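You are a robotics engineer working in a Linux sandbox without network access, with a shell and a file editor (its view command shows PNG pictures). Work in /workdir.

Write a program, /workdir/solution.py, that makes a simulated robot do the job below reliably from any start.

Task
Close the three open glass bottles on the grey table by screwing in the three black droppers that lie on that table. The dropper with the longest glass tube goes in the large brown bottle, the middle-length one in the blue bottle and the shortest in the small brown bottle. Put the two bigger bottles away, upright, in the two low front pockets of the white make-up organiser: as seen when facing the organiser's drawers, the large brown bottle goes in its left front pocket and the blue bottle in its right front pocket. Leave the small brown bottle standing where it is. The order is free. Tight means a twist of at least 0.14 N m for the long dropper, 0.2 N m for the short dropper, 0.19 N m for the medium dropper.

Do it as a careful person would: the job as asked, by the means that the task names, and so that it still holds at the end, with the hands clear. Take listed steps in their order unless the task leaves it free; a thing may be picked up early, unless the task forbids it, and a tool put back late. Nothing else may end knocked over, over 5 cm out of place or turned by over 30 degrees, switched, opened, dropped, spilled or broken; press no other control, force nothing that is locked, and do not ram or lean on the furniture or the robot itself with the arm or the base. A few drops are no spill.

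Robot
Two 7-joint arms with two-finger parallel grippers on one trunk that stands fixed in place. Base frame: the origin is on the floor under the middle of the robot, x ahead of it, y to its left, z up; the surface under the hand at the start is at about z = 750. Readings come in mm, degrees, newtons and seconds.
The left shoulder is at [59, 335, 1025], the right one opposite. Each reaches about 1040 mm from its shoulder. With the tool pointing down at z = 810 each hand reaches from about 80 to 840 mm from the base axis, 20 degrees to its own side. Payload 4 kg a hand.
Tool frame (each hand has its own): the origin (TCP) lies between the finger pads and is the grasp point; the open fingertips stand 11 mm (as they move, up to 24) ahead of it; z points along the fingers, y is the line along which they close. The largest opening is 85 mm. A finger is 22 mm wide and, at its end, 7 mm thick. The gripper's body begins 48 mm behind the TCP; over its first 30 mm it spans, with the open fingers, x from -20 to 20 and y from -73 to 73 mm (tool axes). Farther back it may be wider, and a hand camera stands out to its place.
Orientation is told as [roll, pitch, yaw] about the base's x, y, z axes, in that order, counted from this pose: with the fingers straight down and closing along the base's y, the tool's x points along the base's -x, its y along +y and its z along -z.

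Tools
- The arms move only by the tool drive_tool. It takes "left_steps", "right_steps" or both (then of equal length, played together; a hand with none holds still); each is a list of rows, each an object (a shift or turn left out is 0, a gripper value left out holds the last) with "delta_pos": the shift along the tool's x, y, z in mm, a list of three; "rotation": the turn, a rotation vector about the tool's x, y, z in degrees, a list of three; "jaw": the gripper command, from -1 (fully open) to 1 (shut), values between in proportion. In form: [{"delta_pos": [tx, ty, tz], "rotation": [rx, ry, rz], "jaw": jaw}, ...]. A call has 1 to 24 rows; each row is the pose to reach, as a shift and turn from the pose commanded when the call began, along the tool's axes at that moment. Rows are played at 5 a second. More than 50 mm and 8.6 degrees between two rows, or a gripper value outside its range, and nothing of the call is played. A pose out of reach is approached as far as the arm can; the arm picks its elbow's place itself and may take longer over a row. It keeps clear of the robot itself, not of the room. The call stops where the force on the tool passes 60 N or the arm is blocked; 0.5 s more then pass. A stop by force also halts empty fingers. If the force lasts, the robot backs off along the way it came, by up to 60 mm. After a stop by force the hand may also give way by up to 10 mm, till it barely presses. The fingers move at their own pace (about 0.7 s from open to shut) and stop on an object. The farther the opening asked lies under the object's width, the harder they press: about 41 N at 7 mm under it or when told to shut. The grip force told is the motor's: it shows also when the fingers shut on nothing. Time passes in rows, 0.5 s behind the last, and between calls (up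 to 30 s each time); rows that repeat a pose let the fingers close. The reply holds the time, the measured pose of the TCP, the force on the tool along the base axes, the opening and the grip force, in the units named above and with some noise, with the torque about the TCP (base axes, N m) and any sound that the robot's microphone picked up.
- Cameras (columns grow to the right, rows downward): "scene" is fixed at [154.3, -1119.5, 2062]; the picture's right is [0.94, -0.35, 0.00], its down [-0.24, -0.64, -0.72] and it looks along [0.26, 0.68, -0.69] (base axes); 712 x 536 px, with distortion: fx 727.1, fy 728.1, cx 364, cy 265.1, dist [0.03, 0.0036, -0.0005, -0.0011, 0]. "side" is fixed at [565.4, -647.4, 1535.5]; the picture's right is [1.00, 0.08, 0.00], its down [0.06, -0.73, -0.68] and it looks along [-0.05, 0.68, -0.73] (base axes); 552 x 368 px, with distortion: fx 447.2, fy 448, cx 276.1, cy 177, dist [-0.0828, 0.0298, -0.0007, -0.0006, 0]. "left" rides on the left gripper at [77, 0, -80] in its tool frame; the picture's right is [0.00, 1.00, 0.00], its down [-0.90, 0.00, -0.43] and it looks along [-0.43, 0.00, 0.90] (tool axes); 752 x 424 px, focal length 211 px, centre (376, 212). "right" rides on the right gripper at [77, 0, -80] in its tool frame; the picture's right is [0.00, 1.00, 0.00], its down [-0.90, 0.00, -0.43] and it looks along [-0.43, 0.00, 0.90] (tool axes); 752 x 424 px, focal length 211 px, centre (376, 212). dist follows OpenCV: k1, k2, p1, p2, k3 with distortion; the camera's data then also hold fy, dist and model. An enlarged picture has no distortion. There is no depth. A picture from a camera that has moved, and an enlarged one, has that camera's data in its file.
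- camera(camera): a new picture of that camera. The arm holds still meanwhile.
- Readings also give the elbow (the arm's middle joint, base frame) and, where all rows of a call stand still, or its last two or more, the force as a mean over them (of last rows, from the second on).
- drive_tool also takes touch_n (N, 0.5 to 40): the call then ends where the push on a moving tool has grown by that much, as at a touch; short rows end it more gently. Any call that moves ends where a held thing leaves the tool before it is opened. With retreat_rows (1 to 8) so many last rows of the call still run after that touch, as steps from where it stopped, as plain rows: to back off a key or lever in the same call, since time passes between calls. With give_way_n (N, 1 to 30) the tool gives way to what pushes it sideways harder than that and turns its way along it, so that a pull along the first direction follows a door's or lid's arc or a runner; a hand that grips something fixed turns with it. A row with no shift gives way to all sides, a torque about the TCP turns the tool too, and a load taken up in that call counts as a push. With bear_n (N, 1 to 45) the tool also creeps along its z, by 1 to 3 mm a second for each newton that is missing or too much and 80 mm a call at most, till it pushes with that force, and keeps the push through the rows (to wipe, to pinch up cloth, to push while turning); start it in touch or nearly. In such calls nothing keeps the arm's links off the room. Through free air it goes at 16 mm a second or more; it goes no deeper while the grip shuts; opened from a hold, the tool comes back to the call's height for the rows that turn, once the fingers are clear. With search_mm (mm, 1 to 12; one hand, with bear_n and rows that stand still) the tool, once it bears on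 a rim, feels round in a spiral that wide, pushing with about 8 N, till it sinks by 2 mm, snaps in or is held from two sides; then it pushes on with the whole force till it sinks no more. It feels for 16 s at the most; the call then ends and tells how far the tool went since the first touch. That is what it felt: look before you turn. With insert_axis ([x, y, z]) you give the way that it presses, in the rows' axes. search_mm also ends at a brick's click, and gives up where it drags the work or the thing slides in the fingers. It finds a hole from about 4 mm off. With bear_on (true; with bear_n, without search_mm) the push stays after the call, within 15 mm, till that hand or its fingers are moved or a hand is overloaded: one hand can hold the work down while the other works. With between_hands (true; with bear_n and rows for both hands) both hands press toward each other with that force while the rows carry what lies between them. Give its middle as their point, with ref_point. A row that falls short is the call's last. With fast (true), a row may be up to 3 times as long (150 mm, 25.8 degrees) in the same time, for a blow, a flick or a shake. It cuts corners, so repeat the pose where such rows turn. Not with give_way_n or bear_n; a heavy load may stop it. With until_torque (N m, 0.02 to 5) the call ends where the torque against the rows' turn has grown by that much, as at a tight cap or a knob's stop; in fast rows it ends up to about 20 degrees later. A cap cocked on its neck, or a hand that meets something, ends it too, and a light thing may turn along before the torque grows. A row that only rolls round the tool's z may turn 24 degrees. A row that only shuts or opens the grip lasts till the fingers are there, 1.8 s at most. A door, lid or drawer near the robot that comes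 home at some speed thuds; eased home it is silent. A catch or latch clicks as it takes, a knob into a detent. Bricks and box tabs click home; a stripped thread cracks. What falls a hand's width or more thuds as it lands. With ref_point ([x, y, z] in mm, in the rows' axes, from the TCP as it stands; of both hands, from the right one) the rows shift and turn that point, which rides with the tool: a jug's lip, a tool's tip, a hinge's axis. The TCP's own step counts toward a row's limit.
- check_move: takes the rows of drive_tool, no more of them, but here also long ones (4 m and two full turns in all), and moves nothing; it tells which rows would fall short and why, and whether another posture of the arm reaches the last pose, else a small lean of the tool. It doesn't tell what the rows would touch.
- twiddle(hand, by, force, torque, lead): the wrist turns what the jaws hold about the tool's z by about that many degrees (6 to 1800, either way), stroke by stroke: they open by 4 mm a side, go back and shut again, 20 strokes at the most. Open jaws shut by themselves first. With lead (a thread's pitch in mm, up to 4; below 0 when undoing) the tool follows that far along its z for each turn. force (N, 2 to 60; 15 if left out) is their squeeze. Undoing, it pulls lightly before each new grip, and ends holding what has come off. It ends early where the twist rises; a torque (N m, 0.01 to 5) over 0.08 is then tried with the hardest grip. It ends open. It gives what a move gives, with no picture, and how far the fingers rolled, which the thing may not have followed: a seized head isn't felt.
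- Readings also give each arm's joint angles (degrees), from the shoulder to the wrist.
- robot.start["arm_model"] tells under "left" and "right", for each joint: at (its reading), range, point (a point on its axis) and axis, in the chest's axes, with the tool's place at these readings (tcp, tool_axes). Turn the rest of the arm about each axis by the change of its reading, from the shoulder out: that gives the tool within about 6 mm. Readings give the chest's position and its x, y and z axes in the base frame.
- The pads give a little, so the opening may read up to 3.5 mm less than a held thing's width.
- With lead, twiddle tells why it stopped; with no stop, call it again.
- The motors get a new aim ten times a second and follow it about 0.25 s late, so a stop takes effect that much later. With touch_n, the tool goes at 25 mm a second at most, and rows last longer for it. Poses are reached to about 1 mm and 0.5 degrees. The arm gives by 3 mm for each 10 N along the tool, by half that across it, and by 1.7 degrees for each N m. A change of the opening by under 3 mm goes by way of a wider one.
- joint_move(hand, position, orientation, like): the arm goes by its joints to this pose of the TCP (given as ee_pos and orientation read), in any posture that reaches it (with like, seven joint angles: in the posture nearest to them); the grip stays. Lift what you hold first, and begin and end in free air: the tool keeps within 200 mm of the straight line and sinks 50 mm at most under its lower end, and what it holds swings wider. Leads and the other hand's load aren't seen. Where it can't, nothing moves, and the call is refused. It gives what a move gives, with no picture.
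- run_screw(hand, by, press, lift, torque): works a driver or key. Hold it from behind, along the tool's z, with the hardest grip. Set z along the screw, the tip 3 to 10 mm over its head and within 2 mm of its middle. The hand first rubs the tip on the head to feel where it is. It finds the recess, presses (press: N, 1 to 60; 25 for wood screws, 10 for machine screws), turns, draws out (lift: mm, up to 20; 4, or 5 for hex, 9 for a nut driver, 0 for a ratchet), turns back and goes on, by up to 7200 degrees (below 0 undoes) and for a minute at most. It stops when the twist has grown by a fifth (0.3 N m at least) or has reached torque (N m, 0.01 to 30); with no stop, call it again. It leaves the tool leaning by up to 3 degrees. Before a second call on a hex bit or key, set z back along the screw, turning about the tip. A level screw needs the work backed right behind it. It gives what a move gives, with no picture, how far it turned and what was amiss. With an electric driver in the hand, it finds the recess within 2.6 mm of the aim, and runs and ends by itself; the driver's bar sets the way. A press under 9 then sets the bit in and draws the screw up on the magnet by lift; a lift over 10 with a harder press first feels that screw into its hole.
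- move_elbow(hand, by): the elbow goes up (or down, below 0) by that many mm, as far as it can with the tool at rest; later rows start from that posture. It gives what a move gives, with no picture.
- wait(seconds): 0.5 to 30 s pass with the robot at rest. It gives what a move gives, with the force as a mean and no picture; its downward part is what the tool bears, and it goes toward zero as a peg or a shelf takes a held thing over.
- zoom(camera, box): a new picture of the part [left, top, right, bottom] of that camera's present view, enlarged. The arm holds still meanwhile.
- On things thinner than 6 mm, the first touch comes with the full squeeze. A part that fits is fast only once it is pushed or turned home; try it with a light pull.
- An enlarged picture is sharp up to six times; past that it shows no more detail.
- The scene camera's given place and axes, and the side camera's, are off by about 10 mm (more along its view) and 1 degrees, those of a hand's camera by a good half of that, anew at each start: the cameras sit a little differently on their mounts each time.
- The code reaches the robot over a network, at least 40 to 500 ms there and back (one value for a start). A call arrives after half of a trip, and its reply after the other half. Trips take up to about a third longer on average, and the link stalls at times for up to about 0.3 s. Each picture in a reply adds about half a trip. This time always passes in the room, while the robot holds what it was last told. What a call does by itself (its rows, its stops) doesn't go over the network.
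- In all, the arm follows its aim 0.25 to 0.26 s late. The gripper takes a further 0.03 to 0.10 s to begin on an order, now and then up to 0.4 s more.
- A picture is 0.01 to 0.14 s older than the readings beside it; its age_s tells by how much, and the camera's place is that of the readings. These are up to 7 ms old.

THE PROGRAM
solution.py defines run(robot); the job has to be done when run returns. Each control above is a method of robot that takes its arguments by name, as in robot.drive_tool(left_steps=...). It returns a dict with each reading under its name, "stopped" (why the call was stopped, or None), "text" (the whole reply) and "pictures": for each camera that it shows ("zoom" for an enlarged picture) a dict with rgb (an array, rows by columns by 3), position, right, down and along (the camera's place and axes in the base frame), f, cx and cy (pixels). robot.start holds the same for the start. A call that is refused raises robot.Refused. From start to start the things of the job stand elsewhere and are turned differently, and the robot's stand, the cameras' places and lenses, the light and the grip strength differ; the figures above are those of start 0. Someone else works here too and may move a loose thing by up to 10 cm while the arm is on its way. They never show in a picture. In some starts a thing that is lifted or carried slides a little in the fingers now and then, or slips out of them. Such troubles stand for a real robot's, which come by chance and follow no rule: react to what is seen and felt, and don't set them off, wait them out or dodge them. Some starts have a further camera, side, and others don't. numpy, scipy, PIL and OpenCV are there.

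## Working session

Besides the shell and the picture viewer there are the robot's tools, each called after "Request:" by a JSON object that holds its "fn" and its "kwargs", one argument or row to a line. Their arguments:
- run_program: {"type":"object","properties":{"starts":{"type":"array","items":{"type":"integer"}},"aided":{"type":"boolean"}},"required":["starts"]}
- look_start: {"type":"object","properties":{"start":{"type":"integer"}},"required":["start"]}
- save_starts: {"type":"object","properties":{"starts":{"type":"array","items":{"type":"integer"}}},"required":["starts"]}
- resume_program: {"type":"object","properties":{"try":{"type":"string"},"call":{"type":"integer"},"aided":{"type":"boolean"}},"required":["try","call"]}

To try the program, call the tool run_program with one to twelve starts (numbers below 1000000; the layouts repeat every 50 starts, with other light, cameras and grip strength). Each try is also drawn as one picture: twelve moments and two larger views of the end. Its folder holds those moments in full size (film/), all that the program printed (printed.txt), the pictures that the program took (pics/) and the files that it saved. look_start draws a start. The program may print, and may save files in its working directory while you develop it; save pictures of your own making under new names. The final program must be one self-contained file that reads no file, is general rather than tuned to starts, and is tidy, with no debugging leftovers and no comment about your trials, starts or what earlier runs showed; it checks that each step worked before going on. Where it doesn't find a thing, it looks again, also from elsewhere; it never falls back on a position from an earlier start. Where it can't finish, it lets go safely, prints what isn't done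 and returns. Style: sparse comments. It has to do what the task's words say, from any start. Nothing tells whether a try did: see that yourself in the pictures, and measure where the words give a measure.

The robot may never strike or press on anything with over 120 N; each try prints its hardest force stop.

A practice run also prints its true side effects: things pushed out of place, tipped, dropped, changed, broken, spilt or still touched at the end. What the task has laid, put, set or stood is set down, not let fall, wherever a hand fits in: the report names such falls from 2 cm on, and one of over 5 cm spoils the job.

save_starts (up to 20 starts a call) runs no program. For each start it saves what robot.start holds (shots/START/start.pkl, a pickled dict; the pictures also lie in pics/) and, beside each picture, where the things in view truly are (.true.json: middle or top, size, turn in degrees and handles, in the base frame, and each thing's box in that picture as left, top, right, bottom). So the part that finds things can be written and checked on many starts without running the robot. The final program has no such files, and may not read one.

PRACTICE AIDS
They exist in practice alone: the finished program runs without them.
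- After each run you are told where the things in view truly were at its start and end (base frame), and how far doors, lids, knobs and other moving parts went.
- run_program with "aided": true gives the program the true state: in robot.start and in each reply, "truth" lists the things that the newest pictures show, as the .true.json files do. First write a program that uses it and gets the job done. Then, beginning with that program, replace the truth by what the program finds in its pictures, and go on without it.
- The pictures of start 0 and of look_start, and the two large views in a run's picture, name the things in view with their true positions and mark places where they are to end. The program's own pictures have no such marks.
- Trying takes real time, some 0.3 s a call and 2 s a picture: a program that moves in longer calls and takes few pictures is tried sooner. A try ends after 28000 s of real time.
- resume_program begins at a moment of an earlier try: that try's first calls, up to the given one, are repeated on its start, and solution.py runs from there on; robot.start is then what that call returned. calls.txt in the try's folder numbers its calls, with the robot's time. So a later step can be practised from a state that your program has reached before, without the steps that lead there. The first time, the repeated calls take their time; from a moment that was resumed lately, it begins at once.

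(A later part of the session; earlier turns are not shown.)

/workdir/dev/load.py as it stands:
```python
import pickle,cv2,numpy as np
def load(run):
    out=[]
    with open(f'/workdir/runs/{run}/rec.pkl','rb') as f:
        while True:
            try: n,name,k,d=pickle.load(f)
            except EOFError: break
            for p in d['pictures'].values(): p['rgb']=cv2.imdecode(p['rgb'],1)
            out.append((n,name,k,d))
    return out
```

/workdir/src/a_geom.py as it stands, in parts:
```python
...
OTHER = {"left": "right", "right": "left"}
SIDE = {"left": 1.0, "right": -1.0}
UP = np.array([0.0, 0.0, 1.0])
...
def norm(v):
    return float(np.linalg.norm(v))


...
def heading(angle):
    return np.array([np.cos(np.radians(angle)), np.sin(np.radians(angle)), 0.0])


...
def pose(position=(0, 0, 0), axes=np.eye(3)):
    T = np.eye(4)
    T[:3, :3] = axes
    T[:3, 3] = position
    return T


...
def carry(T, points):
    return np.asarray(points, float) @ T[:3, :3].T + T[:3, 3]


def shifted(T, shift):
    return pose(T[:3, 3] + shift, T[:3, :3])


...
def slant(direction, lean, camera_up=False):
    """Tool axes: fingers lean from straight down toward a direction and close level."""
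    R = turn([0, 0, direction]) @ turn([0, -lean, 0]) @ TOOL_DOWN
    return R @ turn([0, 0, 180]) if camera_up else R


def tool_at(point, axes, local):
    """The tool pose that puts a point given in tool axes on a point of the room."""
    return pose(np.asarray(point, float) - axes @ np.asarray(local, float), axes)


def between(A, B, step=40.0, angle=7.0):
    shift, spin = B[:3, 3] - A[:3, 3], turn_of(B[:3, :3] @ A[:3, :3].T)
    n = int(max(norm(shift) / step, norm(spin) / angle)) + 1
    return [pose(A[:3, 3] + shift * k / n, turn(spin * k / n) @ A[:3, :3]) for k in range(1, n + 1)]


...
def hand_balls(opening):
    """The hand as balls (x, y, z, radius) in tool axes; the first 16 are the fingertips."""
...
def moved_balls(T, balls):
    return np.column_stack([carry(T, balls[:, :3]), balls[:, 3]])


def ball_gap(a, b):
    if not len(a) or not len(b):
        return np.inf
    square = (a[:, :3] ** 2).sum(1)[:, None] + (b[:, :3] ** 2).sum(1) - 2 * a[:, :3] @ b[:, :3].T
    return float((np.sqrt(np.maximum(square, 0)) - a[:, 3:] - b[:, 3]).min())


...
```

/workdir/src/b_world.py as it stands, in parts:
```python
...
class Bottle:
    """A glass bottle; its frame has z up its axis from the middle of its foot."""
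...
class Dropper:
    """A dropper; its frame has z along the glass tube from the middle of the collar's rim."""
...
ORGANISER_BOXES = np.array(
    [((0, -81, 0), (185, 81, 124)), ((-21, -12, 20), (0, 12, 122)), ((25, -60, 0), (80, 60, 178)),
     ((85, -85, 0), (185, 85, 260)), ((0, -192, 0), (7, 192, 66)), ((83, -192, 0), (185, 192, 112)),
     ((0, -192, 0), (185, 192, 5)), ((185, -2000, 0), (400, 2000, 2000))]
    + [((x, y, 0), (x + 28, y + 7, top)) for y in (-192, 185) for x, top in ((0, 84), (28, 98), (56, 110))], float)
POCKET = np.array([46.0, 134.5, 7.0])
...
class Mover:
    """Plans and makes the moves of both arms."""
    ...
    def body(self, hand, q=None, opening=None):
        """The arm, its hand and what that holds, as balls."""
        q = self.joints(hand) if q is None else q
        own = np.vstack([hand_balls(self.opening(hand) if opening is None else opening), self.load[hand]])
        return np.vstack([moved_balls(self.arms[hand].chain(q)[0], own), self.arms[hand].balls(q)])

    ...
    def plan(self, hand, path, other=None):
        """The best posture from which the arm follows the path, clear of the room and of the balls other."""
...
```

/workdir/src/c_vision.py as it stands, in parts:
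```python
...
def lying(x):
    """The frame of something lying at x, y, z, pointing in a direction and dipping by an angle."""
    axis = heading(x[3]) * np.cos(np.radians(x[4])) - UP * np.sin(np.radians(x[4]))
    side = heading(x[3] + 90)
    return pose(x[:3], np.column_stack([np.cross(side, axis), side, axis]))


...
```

View /workdir/v/a.png

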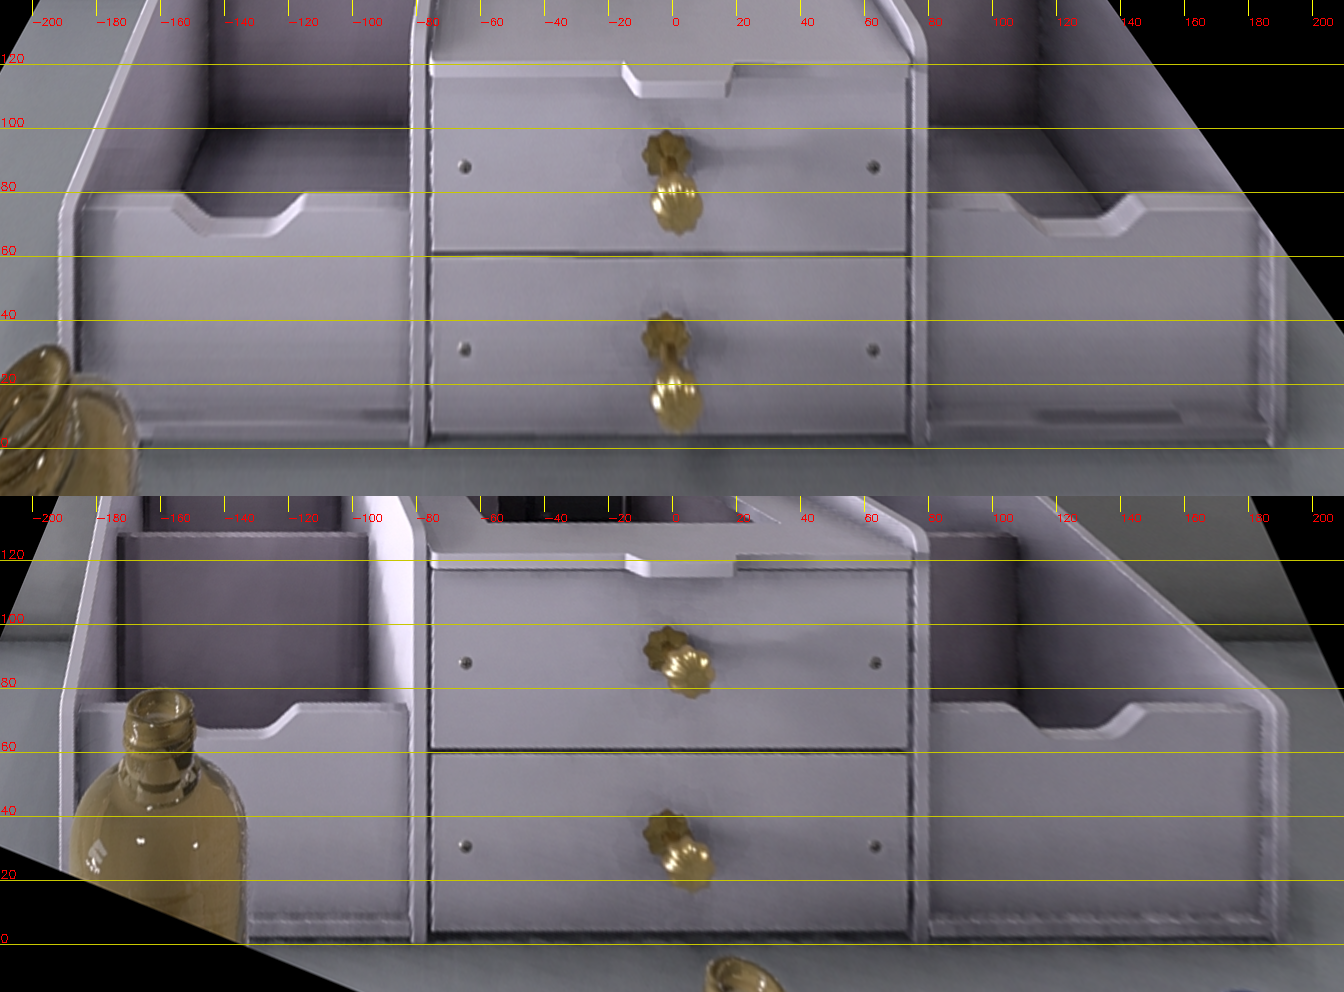

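```bash
cd /workdir; python3 - <<'E'
s=open('src/b_world.py').read()
s=s.replace("((0, -192, 0), (7, 192, 66))","((0, -192, 0), (9, 192, 76))").replace("((0, 84), (28, 98), (56, 110))","((0, 92), (28, 106), (56, 118))")
s=s.replace("((-21, -12, 20), (0, 12, 122))","((-24, -14, 22), (0, 16, 122))")
open('src/b_world.py','w').write(s)
E
cat > src/e_plan.py <<'E'


# ---------------------------------------------------------------- planning the grasps

PICK_LEAN = 45.0
TURN_POINT = np.array([-8.0, 0.0, 24.0])  # where the middle of the collar's rim lies in the tool while screwing
HOLD_POINT = np.array([0.0, 0.0, 10.0])  # where a held bottle's axis crosses the pads
LOOSE = 31.0  # opening that clears a collar
SKIRT = 15.0  # how far a tight collar reaches down over the neck


def the_bottles():
    return [Bottle("large brown bottle", "brown", 21.0, 80.0, 111.0, 0, 0.14, 1),
            Bottle("blue bottle", "blue", 16.0, 51.0, 79.0, 1, 0.19, -1),
            Bottle("small brown bottle", "brown", 12.3, 34.0, 58.0, 2, 0.20, 0)]


class Station:
    """How one hand holds a standing bottle while the other turns its dropper."""

    def __init__(self, worker, hold, lean, first, stroke):
        self.worker, self.holder = worker, OTHER[worker]
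        self.hold, self.lean, self.first, self.stroke = hold, lean, first, stroke


def hold_path(foot, hold):
    direction, lean, height = hold
    T = tool_at(foot + height * UP, slant(direction, lean, True), HOLD_POINT)
    return between(shifted(T, 15 * UP - 65 * heading(direction)), T, step=17)


def turn_pose(rim, direction, lean):
    return tool_at(rim, slant(direction, lean, True), TURN_POINT)


def stations(mover, bottle, foot, worker):
    """Ways to close a bottle standing at foot, the roomiest first, judged by the hands alone."""
    room, holder = mover.room, OTHER[worker]
    rim = foot + (bottle.height - SKIRT) * UP
    forearm = np.array([(0, 0, -z, 48) for z in (250, 280, 310)])
    working = np.vstack([hand_balls(LOOSE), forearm])
    holding = np.vstack([hand_balls(2 * bottle.radius), forearm])
    coming = hand_balls(2 * bottle.radius + 14)
    directions = np.arange(-30, 101, 10) * -SIDE[worker]
    strokes = {}
    for lean in (45.0, 33.0):
        poses = [turn_pose(rim, d, lean) for d in directions]
        balls = [np.vstack([moved_balls(T, working), moved_balls(shifted(T, 12 * UP), working)]) for T in poses]
        near = [norm(carry(T, (0, 0, -310)) - mover.arms[worker].points[1]) < 715 for T in poses]
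        strokes[lean] = balls, np.array([room.gap(b, [bottle]) if ok else -1.0 for b, ok in zip(balls, near)])
    grips = {(65.0, 21.0), (70.0, 27.0)} if bottle.shoulder < 40 else {
        (lean, height) for lean in (70.0, 78.0) for height in (bottle.shoulder - 12, 0.5 * bottle.shoulder + 14)}
    found = []
    for direction, grip in itertools.product(np.arange(-10, 81, 10) * -SIDE[holder], sorted(grips)):
        hold = (direction, *grip)
        path = hold_path(foot, hold)
        way = np.vstack([moved_balls(T, coming) for T in path])
        own = room.gap(way, [bottle], table=False)
        if own < 6 or room.gap(way[16:], [bottle]) < 2:
            continue
        held = moved_balls(path[-1], holding)
        for lean, (balls, free) in strokes.items():
            gaps = np.minimum(free, [ball_gap(b[16:], held[16:]) - 5 if f > 0 else -1 for b, f in zip(balls, free)])
            for count in (7, 6, 5):
                for k in range(len(directions) - count + 1):
                    gap = min(gaps[k:k + count].min(), own)
                    if gap >= 6:
                        span = directions[k:k + count]
                        ease = min(gap, 22) + 3 * count - abs(abs(direction) - 45) / 15 - abs(abs(span.mean()) - 45) / 15
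                        found.append((ease, Station(worker, hold, lean, span.max(), 10.0 * (count - 1))))
    return sorted(found, key=lambda f: -f[0])


def plan_station(mover, bottle, foot, worker, tube):
    """The best station that both arms can take, with their postures, or None."""
    rim = foot + (bottle.height - SKIRT) * UP
    holds, tried = {}, 0
    for ease, station in stations(mover, bottle, foot, worker):
        if station.hold not in holds:
            holds[station.hold] = mover.plan(station.holder, hold_path(foot, station.hold))
        if holds[station.hold] is None:
            continue
        holding = holds[station.hold][1]
        path = [turn_pose(rim + rise * UP, station.first, PICK_LEAN) for rise in np.linspace(tube + 45, 0, 5)]
        path += between(path[-1], turn_pose(rim, station.first, station.lean))
        path += [turn_pose(rim, station.first - a, station.lean) for a in np.arange(10, station.stroke + 1, 10)]
        working = mover.plan(worker, path, mover.body(station.holder, holding[-1], 2 * bottle.radius))
        if working is not None:
            station.ease = ease - 2 * (working[0] + holds[station.hold][0])
            station.holding, station.working = holding, working[1]
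            return station
        tried += 1
        if tried > 25:
            break
    return None
E
cat > dev/layouts.py <<'E'
import json
def truth_of(s):
    T={}
    for f in glob.glob(f'/workdir/shots/{s}/pics/*.true.json'):
        for t in json.load(open(f))['things']: T[t['name']]=t
    return T
class FakeRobot:
    def __init__(s,n): s.start=pickle.load(open(f'/workdir/shots/{n}/start.pkl','rb'))
def org_from(T):
    for n,d in (('perfume bottle',(-51,-16.5)),('organiser right front pocket',(-46.5,134.5)),('organiser left front pocket',(-46.5,-134.5))):
        if n in T:
            c=T[n].get('centre',T[n].get('top')); return pose((c[0]+d[0],c[1]+d[1],750))
def dropper_from(t):
    L=t['size'][2]; tube=L-39.4; d=t['yaw']+90; dip=90-t['tilt']
    P=lying([*t['centre'],d,dip]); P[:3,3]-=P[:3,2]*(tube-39.4)/2; P[2,3]=760.5
    return Dropper(P,tube,t['name'])
def scene(m,T):
    B=the_bottles()
    for b,n in zip(B,('large dropper bottle','lavender bottle','slim dropper bottle')): b.place=pose((*T[n]['centre'][:2],750))
    D=[dropper_from(T[n+' dropper']) for n in('long','medium','short')]
    m.room.organiser=org_from(T); m.room.things=B+D
    return B,D
E
cat > dev/t10.py <<'E'
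exec(open('/workdir/dev/env.py').read()); exec(open('/workdir/dev/layouts.py').read())
for s in range(30):
    T=truth_of(s)
    if org_from(T) is None: continue
    m=Mover(FakeRobot(s)); B,D=scene(m,T); o=f'{s:2d}'; t=time.time()
    for i,gone,w in ((0,[],'left'),(0,[1],'left'),(1,[],'right'),(1,[0],'right'),(2,[0,1],'left'),(2,[0,1],'right')):
        m.room.things=[B[k] for k in range(3) if k not in gone]+[D[k] for k in range(3) if k not in gone+[i]]
        st=plan_station(m,B[i],B[i].place[:3,3],w,D[i].tube)
        o+=' | '+('-'*20 if st is None else f'{st.hold[0]:3.0f} {st.hold[1]:.0f} {st.first:3.0f} {st.stroke:.0f} {st.lean:.0f} {st.ease:3.0f}')
    print(o,round(time.time()-t,1))
E
python3 dev/t10.py
```

```text
 0 |  40 78 -50 50 45  29 |  40 78 -50 50 45  29 | -30 78 100 50 45  18 | -30 78 100 50 45  18 | -------------------- | -------------------- 1.8
 1 |  70 70 -20 60 45  25 |  70 70 -20 60 45  25 | -70 78  80 60 45  26 | -70 78  80 60 45  26 | -------------------- | -------------------- 1.5
 2 |  70 70 -20 60 45  26 |  70 70 -20 60 45  26 | -60 78  90 60 33  27 | -60 78  90 60 33  27 | -------------------- | -------------------- 1.8
 3 |  40 78 -50 50 45  30 |  40 78 -50 50 45  30 | -60 78  80 60 45  24 | -60 78  80 60 45  24 | -------------------- | -------------------- 1.9
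 5 |  40 78 -40 60 45  21 |  40 78 -40 60 45  21 | -50 70 100 60 45  21 | -50 70 100 60 45  21 | -------------------- | -------------------- 1.7
 6 |  60 78 -30 60 45  29 |  60 78 -30 60 45  29 | -40 78 100 60 45  26 | -40 78 100 60 45  26 | -------------------- | -------------------- 1.7
 8 |  80 70 -10 60 45  26 |  80 70 -10 60 45  26 | -70 78  80 60 45  26 | -70 78  80 60 45  26 | -------------------- | -------------------- 1.5
10 |  60 78 -30 60 45  27 |  60 78 -30 60 45  27 | -70 70  80 60 45  23 | -70 70  80 60 45  23 | -------------------- | -------------------- 1.9
11 |  50 70 -40 60 45  27 |  50 70 -40 60 45  27 | -50 78 100 60 33  28 | -50 78 100 60 33  28 | -------------------- | -------------------- 2.1
12 |  40 78 -50 50 45  30 |  40 78 -50 50 45  30 | -60 70  90 60 45  20 | -60 70  90 60 45  20 | -------------------- | -------------------- 2.0
13 |  50 78 -40 60 45  33 |  50 78 -40 60 45  33 | -50 78 100 60 33  27 | -50 78 100 60 33  27 | -------------------- | -------------------- 2.2
14 |  70 70 -20 60 45  27 |  70 70 -20 60 45  27 | -40 78 100 60 45  26 | -40 78 100 60 45  26 | -------------------- | -------------------- 1.6
15 |  70 70 -20 60 45  25 |  70 70 -20 60 45  25 | -50 78  90 60 45  26 | -50 78  90 60 45  26 | -------------------- | -------------------- 2.2
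16 |  60 70 -30 60 45  23 |  60 70 -30 60 45  23 | -80 78  70 60 45  25 | -80 78  70 60 45  25 | -------------------- | -------------------- 2.1
17 |  60 70 -30 60 45  27 |  60 70 -30 60 45  27 | -40 78 100 60 45  24 | -40 78 100 60 45  24 | -------------------- | -------------------- 1.6
19 |  20 78 -60 40 33  13 |  20 78 -60 40 33  13 | -70 78  80 60 33  26 | -70 78  80 60 33  26 | -------------------- | -------------------- 1.6
20 |  40 78 -50 50 45  32 |  40 78 -50 50 45  32 | -50 70 100 60 45  22 | -50 70 100 60 45  22 | -------------------- | -------------------- 1.8
21 |  60 70 -30 60 45  26 |  60 70 -30 60 45  26 | -30 78 100 50 45  23 | -30 78 100 50 45  23 | -------------------- | -------------------- 1.6
22 |  70 70 -20 60 45  25 |  70 70 -20 60 45  25 | -60 78  90 60 33  27 | -60 78  90 60 33  27 | -------------------- | -------------------- 1.4
23 |  60 70 -30 60 45  23 |  60 70 -30 60 45  23 | -40 78 100 60 45  25 | -40 78 100 60 45  25 | -------------------- | -------------------- 2.2
24 |  60 70 -30 50 45  21 |  60 70 -30 50 45  21 | -40 78 100 60 45  25 | -40 78 100 60 45  25 | -------------------- | -------------------- 2.0
25 |  70 70 -20 60 45  21 |  80 70 -10 60 45  27 | -60 70  90 60 45  21 | -60 70  90 60 45  21 | -------------------- | -------------------- 1.8
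27 |  40 78 -50 50 45  32 |  40 78 -50 50 45  32 | -50 78 100 60 33  28 | -50 78 100 60 33  28 | -------------------- | -------------------- 1.7
28 |  40 78 -50 50 45  29 |  40 78 -50 50 45  29 | -50 78 100 60 33  27 | -50 78 100 60 33  27 | -------------------- | -------------------- 1.3
29 |  60 70 -30 60 45  26 |  60 70 -30 60 45  26 | -50 78 100 60 33  26 | -50 78 100 60 33  26 | -------------------- | -------------------- 1.3
```

```bash
cd /workdir; ls; ls src dev runs; wc -l src/* dev/*; cat src/a_geom.py
```

```text
dev
dump.py
mont.py
pics
runs
shots
solution.py
src
start0
v
dev:
base0.py
env.py
handview.py
layouts.py
load.py
ortho.py
rec.py
t1.py
t10.py
t2.py
t3.py
t4.py
t5.py
t6.py
t7.py
t8.py
t9.py
x_calib.py

runs:
003_start0
004_start0
005_start0
006_start0
007_start0
008_start0
008_start2
008_start5

src:
a_geom.py
b_world.py
c_vision.py
e_plan.py
  188 src/a_geom.py
  253 src/b_world.py
  260 src/c_vision.py
   95 src/e_plan.py
   58 dev/base0.py
   20 dev/env.py
   20 dev/handview.py
   22 dev/layouts.py
   10 dev/load.py
   14 dev/ortho.py
   21 dev/rec.py
   14 dev/t1.py
   10 dev/t10.py
    9 dev/t2.py
   25 dev/t3.py
   18 dev/t4.py
    7 dev/t5.py
   23 dev/t6.py
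   14 dev/t7.py
   19 dev/t8.py
   17 dev/t9.py
   31 dev/x_calib.py
 1148 total
"""Close three dropper bottles and put the two bigger ones away in the organiser."""
import itertools

import cv2
import numpy as np
from scipy import ndimage
from scipy.optimize import least_squares
from scipy.spatial.transform import Rotation

HANDS = ("left", "right")
OTHER = {"left": "right", "right": "left"}
SIDE = {"left": 1.0, "right": -1.0}
UP = np.array([0.0, 0.0, 1.0])
TOOL_DOWN = np.diag([-1.0, 1.0, -1.0])


class Trouble(Exception):
    """A step did not work; the message says what was seen or felt."""


# ---------------------------------------------------------------- geometry

def norm(v):
    return float(np.linalg.norm(v))


def unit(v):
    return np.asarray(v, float) / norm(v)


def wrap(angle):
    return (angle + 180.0) % 360.0 - 180.0


def heading(angle):
    return np.array([np.cos(np.radians(angle)), np.sin(np.radians(angle)), 0.0])


def bearing(v):
    return float(np.degrees(np.arctan2(v[1], v[0])))


def turn(vector):
    """Rotation matrix of a rotation vector in degrees."""
    return cv2.Rodrigues(np.radians(np.asarray(vector, float)))[0]


def turn_of(matrix):
    return Rotation.from_matrix(matrix).as_rotvec(degrees=True)


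def pose(position=(0, 0, 0), axes=np.eye(3)):
    T = np.eye(4)
    T[:3, :3] = axes
    T[:3, 3] = position
    return T


def inverse(T):
    return pose(-T[:3, :3].T @ T[:3, 3], T[:3, :3].T)


def carry(T, points):
    return np.asarray(points, float) @ T[:3, :3].T + T[:3, 3]


def shifted(T, shift):
    return pose(T[:3, 3] + shift, T[:3, :3])


def swung(T, centre, vector):
    R = turn(vector)
    return pose(centre + R @ (T[:3, 3] - centre), R @ T[:3, :3])


def frame_along(origin, axis):
    """A frame whose z is the axis."""
    z = unit(axis)
    x = unit(np.cross(np.eye(3)[np.argmin(np.abs(z))], z))
    return pose(origin, np.column_stack([x, np.cross(z, x), z]))


def slant(direction, lean, camera_up=False):
    """Tool axes: fingers lean from straight down toward a direction and close level."""
    R = turn([0, 0, direction]) @ turn([0, -lean, 0]) @ TOOL_DOWN
    return R @ turn([0, 0, 180]) if camera_up else R


def tool_at(point, axes, local):
    """The tool pose that puts a point given in tool axes on a point of the room."""
    return pose(np.asarray(point, float) - axes @ np.asarray(local, float), axes)


def between(A, B, step=40.0, angle=7.0):
    shift, spin = B[:3, 3] - A[:3, 3], turn_of(B[:3, :3] @ A[:3, :3].T)
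    n = int(max(norm(shift) / step, norm(spin) / angle)) + 1
    return [pose(A[:3, 3] + shift * k / n, turn(spin * k / n) @ A[:3, :3]) for k in range(1, n + 1)]


# ---------------------------------------------------------------- the robot's own shape

def finger_reach(opening):
    """How far the fingertips stand ahead of the TCP."""
    return np.sqrt(57.15 ** 2 - (opening / 2 - 5.2) ** 2) - 32.3


def hand_balls(opening):
    """The hand as balls (x, y, z, radius) in tool axes; the first 16 are the fingertips."""
    tip, half = finger_reach(opening), opening / 2
    balls = [(x, s * (half + 6), tip - back, 6.5) for s in (-1, 1) for x in (-5, 5) for back in (6, 15, 24, 33)]
    near = np.array([half + 22, tip - 50])
    far = np.array([53 + 0.13 * opening, -64 - 0.24 * opening])
    for s in (-1, 1):
        for x in (-8, 8):
            balls.append((x, s * (half + 9), tip - 45, 9))
            balls += [(x, s * y, z, 11) for y, z in np.linspace(near, far, 4)]
            balls.append((x, s * 42, -82, 11))
    balls += [(0, y, z, 18) for y in (-22, 0, 22) for z in (-68, -92)]
    balls += [(26 * np.cos(a), 26 * np.sin(a), -114, 13) for a in np.arange(8) * np.pi / 4]
    balls += [(0, 0, z, 39) for z in (-140, -165, -190, -215)]
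    balls += [(-45, y, z, 13) for y in (-5, 5) for z in (-95, -112)]
    balls += [(82, 0, -98, 19), (50, 0, -118, 7), (63, 0, -111, 7)]
    balls += [(x, y, -154, 15) for x in (45, 66) for y in (-36, -12, 12, 36)]
    return np.array(balls, float)


def moved_balls(T, balls):
    return np.column_stack([carry(T, balls[:, :3]), balls[:, 3]])


def ball_gap(a, b):
    if not len(a) or not len(b):
        return np.inf
    square = (a[:, :3] ** 2).sum(1)[:, None] + (b[:, :3] ** 2).sum(1) - 2 * a[:, :3] @ b[:, :3].T
    return float((np.sqrt(np.maximum(square, 0)) - a[:, 3:] - b[:, 3]).min())


class Arm:
    """Kinematics of one arm, from the model that the robot gives."""

    def __init__(self, start, hand):
        model = start["arm_model"][hand]
        chest = pose(start["chest position"], np.array(start["chest axes"]).T)
        self.hand = hand
        self.zero = np.array(model["at"], float)
        self.low, self.high = np.array(model["range"], float).T
        self.points = carry(chest, model["point"])
        self.axes = np.array([unit(chest[:3, :3] @ a) for a in model["axis"]])
        self.tool = chest @ pose(model["tcp"], Rotation.from_matrix(np.array(model["tool_axes"]).T).as_matrix())
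        self.skew = np.array([np.cross(np.eye(3), a) for a in self.axes])
        self.skew2 = self.skew @ self.skew

    def chain(self, q):
        a = np.radians(q - self.zero)[:, None, None]
        steps = np.eye(3) + np.sin(a) * self.skew + (1 - np.cos(a)) * self.skew2
        R, t = np.eye(3), np.zeros(3)
        points, axes = np.empty((7, 3)), np.empty((7, 3))
        for k in range(7):
            points[k], axes[k] = R @ self.points[k] + t, R @ self.axes[k]
            R = R @ steps[k]
            t = points[k] - R @ self.points[k]
        return pose(R @ self.tool[:3, 3] + t, R @ self.tool[:3, :3]), points, axes

    def solve(self, goal, q, rounds=30):
        """The joint angles nearest to q that reach the goal, or None."""
        q = np.array(q, float)
        for _ in range(rounds):
            T, points, axes = self.chain(q)
            spin = cv2.Rodrigues(goal[:3, :3] @ T[:3, :3].T)[0].ravel()
            error = np.concatenate([(goal[:3, 3] - T[:3, 3]) / 300, spin])
            if norm(error) < 2e-3:
                return q
            r = (T[:3, 3] - points) / 300
            J = np.vstack([(axes[:, [1, 2, 0]] * r[:, [2, 0, 1]] - axes[:, [2, 0, 1]] * r[:, [1, 2, 0]]).T, axes.T])
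            step = np.degrees(J.T @ np.linalg.solve(J @ J.T + 1e-3 * np.eye(6), error))
            q += step * min(1.0, 30 / np.abs(step).max())
        return None

    def slack(self, q):
        """Degrees to the nearest joint limit."""
        return float(np.minimum(q - self.low, self.high - q).min())

    def balls(self, q):
        T, points, _ = self.chain(q)
        upper = np.linspace(points[1], points[3], 8)[2:]
        lower = np.linspace(points[3], points[5], 7)[1:]
        wrist = carry(T, [(0, 0, -245), (0, 0, -280)])
        return np.column_stack([np.vstack([upper, lower, wrist]), [54] * 6 + [50] * 6 + [42, 48]])
```

```bash
cd /workdir; cat src/b_world.py; cat src/e_plan.py
```

```text
# ---------------------------------------------------------------- the things of the job

class Bottle:
    """A glass bottle; its frame has z up its axis from the middle of its foot."""

    def __init__(self, name, colour, radius, shoulder, height, dropper, tight, pocket):
        self.name, self.colour, self.dropper, self.tight, self.pocket = name, colour, dropper, tight, pocket
        self.radius, self.shoulder, self.height = radius, shoulder, height
        self.place = None
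        self.capped = self.closed = self.stowed = False

    def balls(self):
        r = self.radius
        balls = [(0, 0, z, r + 1) for z in np.linspace(r * 0.6, self.shoulder, 8)]
        balls += [(0, 0, self.height - 7, 11.5)]
        if self.capped:
            balls += [(0, 0, self.height + z, r) for z, r in ((3, 11.5), (16, 7), (26, 7))]
        return moved_balls(self.place, np.array(balls, float))


class Dropper:
    """A dropper; its frame has z along the glass tube from the middle of the collar's rim."""

    def __init__(self, place, tube, name="dropper"):
        self.place, self.tube, self.name = place, tube, name

    def balls(self):
        balls = [(0, 0, -9, 12), (0, 0, -25, 7), (0, 0, -36, 7)]
        balls += [(0, 0, z, 4) for z in np.linspace(4, self.tube - 3, 10)]
        return moved_balls(self.place, np.array(balls, float))


# Boxes (low and high corner) in the organiser's frame: x into it, y to its left, z up,
# from the middle of the foot of its front.
ORGANISER_BOXES = np.array(
    [((0, -81, 0), (185, 81, 124)), ((-24, -14, 22), (0, 16, 122)), ((25, -60, 0), (80, 60, 178)),
     ((85, -85, 0), (185, 85, 260)), ((0, -192, 0), (9, 192, 76)), ((83, -192, 0), (185, 192, 112)),
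     ((0, -192, 0), (185, 192, 5)), ((185, -2000, 0), (400, 2000, 2000))]
    + [((x, y, 0), (x + 28, y + 7, top)) for y in (-192, 185) for x, top in ((0, 92), (28, 106), (56, 118))], float)
POCKET = np.array([46.0, 134.5, 7.0])


class Room:
    """What is known of the table and of what stands on it."""

    def __init__(self, table):
        self.table = table
        self.organiser = None
        self.things = []

    def gap(self, balls, apart=(), table=True):
        """The least distance from the balls to the room, leaving out the things named apart."""
        gap = (balls[:, 2] - balls[:, 3]).min() - self.table if table else np.inf
        if self.organiser is None:
            beyond = np.maximum(np.maximum(620 - balls[:, 0], balls[:, 2] - self.table - 160), balls[:, 0] * 0 - 1e3)
            gap = min(gap, (beyond - balls[:, 3]).min())
        else:
            p = carry(inverse(self.organiser), balls[:, :3])[:, None]
            out = np.maximum(np.maximum(ORGANISER_BOXES[:, 0] - p, p - ORGANISER_BOXES[:, 1]), 0)
            gap = min(gap, (np.sqrt((out ** 2).sum(2)) - balls[:, 3:]).min())
        others = [t.balls() for t in self.things if t.place is not None and t not in apart]
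        return min(gap, ball_gap(balls, np.vstack(others))) if others else gap


# ---------------------------------------------------------------- moving

class Mover:
    """Plans and makes the moves of both arms."""

    def __init__(self, robot):
        self.robot = robot
        self.state = robot.start
        self.arms = {h: Arm(robot.start, h) for h in HANDS}
        self.room = Room(750.0)
        self.aim = {h: self.tool(h) for h in HANDS}
        self.load = {h: np.zeros((0, 4)) for h in HANDS}
        self.random = np.random.default_rng(0)

    def call(self, name, **arguments):
        reply = getattr(self.robot, name)(**arguments)
        self.state = {**self.state, **reply}
        return reply

    def tool(self, hand):
        angles = Rotation.from_euler("xyz", self.state[hand + "_orientation"], degrees=True)
        return pose(self.state[hand + "_ee_pos"], angles.as_matrix() @ TOOL_DOWN)

    def joints(self, hand):
        return np.array(self.state[hand + "_joint angles"], float)

    def opening(self, hand):
        return float(np.clip(self.state[hand + "_width"], 0, 85))

    def body(self, hand, q=None, opening=None):
        """The arm, its hand and what that holds, as balls."""
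        q = self.joints(hand) if q is None else q
        own = np.vstack([hand_balls(self.opening(hand) if opening is None else opening), self.load[hand]])
        return np.vstack([moved_balls(self.arms[hand].chain(q)[0], own), self.arms[hand].balls(q)])

    def postures(self, hand, goal):
        """Joint angles that reach the goal, with the elbow up and out, the easiest first."""
        arm, s = self.arms[hand], SIDE[hand]
        wrist = carry(goal, (0, 0, -310)) - arm.points[1]
        if norm(wrist) > 728:
            return []
        found = []
        for twist, roll, bend in itertools.product((-45, -5, -85), (30, -120), (70, -70)):
            seed = np.array([-s * bearing(wrist) + twist * 0.7, 35, twist, 90, roll, bend, 0.0])
            axes = arm.chain(seed)[0][:3, :3].T @ goal[:3, :3]
            seed[6] = s * bearing([axes[0, 0] + axes[1, 1], axes[1, 0] - axes[0, 1]])
            q = arm.solve(goal, seed)
            if q is not None and arm.slack(wrap(q)) > 5 and all(np.abs(wrap(q - f)).max() > 12 for f in found):
                found.append(wrap(q))
        return sorted(found, key=lambda q: self.strain(hand, q))

    def strain(self, hand, q):
        arm = self.arms[hand]
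        return (abs(q[2] + 40) / 40 + 3 * max(0.0, 1 - arm.slack(q) / 35) + 2 * max(0.0, 1 - abs(q[5]) / 25)
                + (0.5 if q[5] < 0 else 0.0) + max(0.0, q[1] - 70) / 20)

    def follow(self, hand, q, path):
        """The postures along a path of the tool, or None where the arm can't follow it."""
        arm, postures = self.arms[hand], []
        for T in path:
            nearest = arm.solve(T, q, rounds=8)
            if nearest is None or arm.slack(nearest) < 6 or nearest[3] < 14 or np.abs(nearest - q).max() > 35:
                return None
            q = nearest
            postures.append(q)
        return postures

    def plan(self, hand, path, other=None):
        """The best posture from which the arm follows the path, clear of the room and of the balls other."""
        best = None
        for q in self.postures(hand, path[0])[:4]:
            postures = self.follow(hand, q, path)
            if postures is None:
                continue
            links = np.vstack([self.arms[hand].balls(p) for p in postures[::2] + postures[-1:]])
            if self.room.gap(links) < 15 or (other is not None and ball_gap(links, other) < 25):
                continue
            strain = max(self.strain(hand, p) for p in postures)
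            if best is None or strain < best[0]:
                best = (strain, postures)
        return best

    def route(self, hand, goal, apart=()):
        """Joint-space corners of a free way to a posture."""
        arm, start = self.arms[hand], self.joints(hand)
        other = self.body(OTHER[hand])

        def room_for(q):
            balls = self.body(hand, q)
            own = balls[:-14]
            return min(self.room.gap(balls, apart), ball_gap(balls, other) - 10,
                       (own[:, 0] - own[:, 3]).min() - 190, ball_gap(own, balls[-14:-9]) - 10)

        ends = [(arm.chain(q)[0][:3, 3], q, min(room_for(q) - 3, 30)) for q in (start, goal)]

        def free(a, b):
            count = int(np.abs(b - a).max() / 3) + 2
            for k in self.random.permutation(count):
                q = a + (b - a) * k / (count - 1)
                need = min([30] + [gap + 0.3 * np.abs(q - end).max() for _, end, gap in ends])
                if room_for(q) < need:
                    return False
            return True

        if free(start, goal):
            return [goal]

        def raised(q, rise):
            T = arm.chain(q)[0]
            postures = self.follow(hand, q, between(T, shifted(T, (-0.4 * rise, SIDE[hand] * 0.3 * rise, rise))))
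            return q if postures is None else postures[-1]

        for rise in (60, 140, 220):
            a, b = raised(start, rise), raised(goal, rise)
            for corners in ([b], [a], [a, b]):
                way = [start] + corners + [goal]
                if all(free(*leg) for leg in zip(way, way[1:])):
                    return way[1:]
        a, b = raised(start, 80), raised(goal, 80)
        a, b = a if free(start, a) else start, b if free(b, goal) else goal
        for attempt in range(300):
            via = a + (b - a) * self.random.uniform(0.2, 0.8) + self.random.normal(0, 10 + attempt / 8, 7)
            if arm.slack(via) > 8 and free(a, via) and free(via, b):
                return [q for q in (a, via, b) if q is not start and q is not goal] + [goal]
        raise Trouble(f"no free way for the {hand} arm")

    def travel(self, hand, goal, apart=()):
        """Go by the joints to a posture."""
        arm = self.arms[hand]
        for corner in self.route(hand, goal, apart):
            begin = self.joints(hand)
            for count in range(1, 8):
                legs = [begin + (corner - begin) * k / count for k in range(count + 1)]
                if all(self.nearly_straight(arm, a, b) for a, b in zip(legs, legs[1:])):
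                    break
            for q in legs[1:]:
                T = arm.chain(q)[0]
                angles = Rotation.from_matrix(T[:3, :3] @ TOOL_DOWN).as_euler("xyz", degrees=True)
                try:
                    self.call("joint_move", hand=hand, position=T[:3, 3].tolist(), orientation=angles.tolist(),
                              like=q.tolist())
                except self.robot.Refused as refusal:
                    raise Trouble(f"the {hand} arm refused a move: {refusal}")
                self.aim[hand] = T
                if self.state["stopped"]:
                    self.aim[hand] = self.tool(hand)
                    raise Trouble(f"the {hand} arm was stopped: {self.state['stopped']}")

    @staticmethod
    def nearly_straight(arm, a, b):
        way = np.array([arm.chain(q)[0][:3, 3] for q in np.linspace(a, b, 9)])
        off = np.linalg.norm(way - np.linspace(way[0], way[-1], 9), axis=1).max()
        return off < 120 and way[:, 2].min() > min(way[0, 2], way[-1, 2]) - 30

    def drive(self, hand, poses, openings=None, **options):
        """Play one row for each pose; gives why it stopped, if it did."""
        for first in range(0, len(poses), 24):
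            rows = []
            for k, T in enumerate(poses[first:first + 24], first):
                step = inverse(self.aim[hand]) @ T
                rows.append({"delta_pos": step[:3, 3].tolist(), "rotation": turn_of(step[:3, :3]).tolist()})
                if openings is not None:
                    width = openings[k] if isinstance(openings, list) else openings
                    rows[-1]["jaw"] = float(np.clip(1 - width / 42.5, -1, 1))
            self.call("drive_tool", **{hand + "_steps": rows}, **options)
            self.aim[hand] = T
            if self.state["stopped"] or "bear_n" in options or "give_way_n" in options:
                self.aim[hand] = self.tool(hand)
            if self.state["stopped"]:
                break
        return self.state["stopped"]

    def glide(self, hand, goal, step=40.0, angle=7.0, **options):
        return self.drive(hand, between(self.aim[hand], goal, step, angle), **options)

    def jaws(self, hand, opening):
        self.drive(hand, [self.aim[hand]], opening)
        return self.opening(hand)

    def settle(self, hand, goal, within=0.3):
        """Take out what the arm is off from a pose close by."""
        for _ in range(4):
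            now = self.tool(hand)
            spin = turn_of(goal[:3, :3] @ now[:3, :3].T)
            if norm(goal[:3, 3] - now[:3, 3]) < within and norm(spin) < within:
                break
            self.glide(hand, pose(self.aim[hand][:3, 3] + goal[:3, 3] - now[:3, 3], turn(spin) @ self.aim[hand][:3, :3]))


# ---------------------------------------------------------------- planning the grasps

PICK_LEAN = 45.0
TURN_POINT = np.array([-8.0, 0.0, 24.0])  # where the middle of the collar's rim lies in the tool while screwing
HOLD_POINT = np.array([0.0, 0.0, 10.0])  # where a held bottle's axis crosses the pads
LOOSE = 31.0  # opening that clears a collar
SKIRT = 15.0  # how far a tight collar reaches down over the neck


def the_bottles():
    return [Bottle("large brown bottle", "brown", 21.0, 80.0, 111.0, 0, 0.14, 1),
            Bottle("blue bottle", "blue", 16.0, 51.0, 79.0, 1, 0.19, -1),
            Bottle("small brown bottle", "brown", 12.3, 34.0, 58.0, 2, 0.20, 0)]


class Station:
    """How one hand holds a standing bottle while the other turns its dropper."""

    def __init__(self, worker, hold, lean, first, stroke):
        self.worker, self.holder = worker, OTHER[worker]
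        self.hold, self.lean, self.first, self.stroke = hold, lean, first, stroke


def hold_path(foot, hold):
    direction, lean, height = hold
    T = tool_at(foot + height * UP, slant(direction, lean, True), HOLD_POINT)
    return between(shifted(T, 15 * UP - 65 * heading(direction)), T, step=17)


def turn_pose(rim, direction, lean):
    return tool_at(rim, slant(direction, lean, True), TURN_POINT)


def stations(mover, bottle, foot, worker):
    """Ways to close a bottle standing at foot, the roomiest first, judged by the hands alone."""
    room, holder = mover.room, OTHER[worker]
    rim = foot + (bottle.height - SKIRT) * UP
    forearm = np.array([(0, 0, -z, 48) for z in (250, 280, 310)])
    working = np.vstack([hand_balls(LOOSE), forearm])
    holding = np.vstack([hand_balls(2 * bottle.radius), forearm])
    coming = hand_balls(2 * bottle.radius + 14)
    directions = np.arange(-30, 101, 10) * -SIDE[worker]
    strokes = {}
    for lean in (45.0, 33.0):
        poses = [turn_pose(rim, d, lean) for d in directions]
        balls = [np.vstack([moved_balls(T, working), moved_balls(shifted(T, 12 * UP), working)]) for T in poses]
        near = [norm(carry(T, (0, 0, -310)) - mover.arms[worker].points[1]) < 715 for T in poses]
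        strokes[lean] = balls, np.array([room.gap(b, [bottle]) if ok else -1.0 for b, ok in zip(balls, near)])
    grips = {(65.0, 21.0), (70.0, 27.0)} if bottle.shoulder < 40 else {
        (lean, height) for lean in (70.0, 78.0) for height in (bottle.shoulder - 12, 0.5 * bottle.shoulder + 14)}
    found = []
    for direction, grip in itertools.product(np.arange(-10, 81, 10) * -SIDE[holder], sorted(grips)):
        hold = (direction, *grip)
        path = hold_path(foot, hold)
        way = np.vstack([moved_balls(T, coming) for T in path])
        own = room.gap(way, [bottle], table=False)
        if own < 6 or room.gap(way[16:], [bottle]) < 2:
            continue
        held = moved_balls(path[-1], holding)
        for lean, (balls, free) in strokes.items():
            gaps = np.minimum(free, [ball_gap(b[16:], held[16:]) - 5 if f > 0 else -1 for b, f in zip(balls, free)])
            for count in (7, 6, 5):
                for k in range(len(directions) - count + 1):
                    gap = min(gaps[k:k + count].min(), own)
                    if gap >= 6:
                        span = directions[k:k + count]
                        ease = min(gap, 22) + 3 * count - abs(abs(direction) - 45) / 15 - abs(abs(span.mean()) - 45) / 15
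                        found.append((ease, Station(worker, hold, lean, span.max(), 10.0 * (count - 1))))
    return sorted(found, key=lambda f: -f[0])


def plan_station(mover, bottle, foot, worker, tube):
    """The best station that both arms can take, with their postures, or None."""
    rim = foot + (bottle.height - SKIRT) * UP
    holds, tried = {}, 0
    for ease, station in stations(mover, bottle, foot, worker):
        if station.hold not in holds:
            holds[station.hold] = mover.plan(station.holder, hold_path(foot, station.hold))
        if holds[station.hold] is None:
            continue
        holding = holds[station.hold][1]
        path = [turn_pose(rim + rise * UP, station.first, PICK_LEAN) for rise in np.linspace(tube + 45, 0, 5)]
        path += between(path[-1], turn_pose(rim, station.first, station.lean))
        path += [turn_pose(rim, station.first - a, station.lean) for a in np.arange(10, station.stroke + 1, 10)]
        working = mover.plan(worker, path, mover.body(station.holder, holding[-1], 2 * bottle.radius))
        if working is not None:
            station.ease = ease - 2 * (working[0] + holds[station.hold][0])
            station.holding, station.working = holding, working[1]
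            return station
        tried += 1
        if tried > 25:
            break
    return None
```

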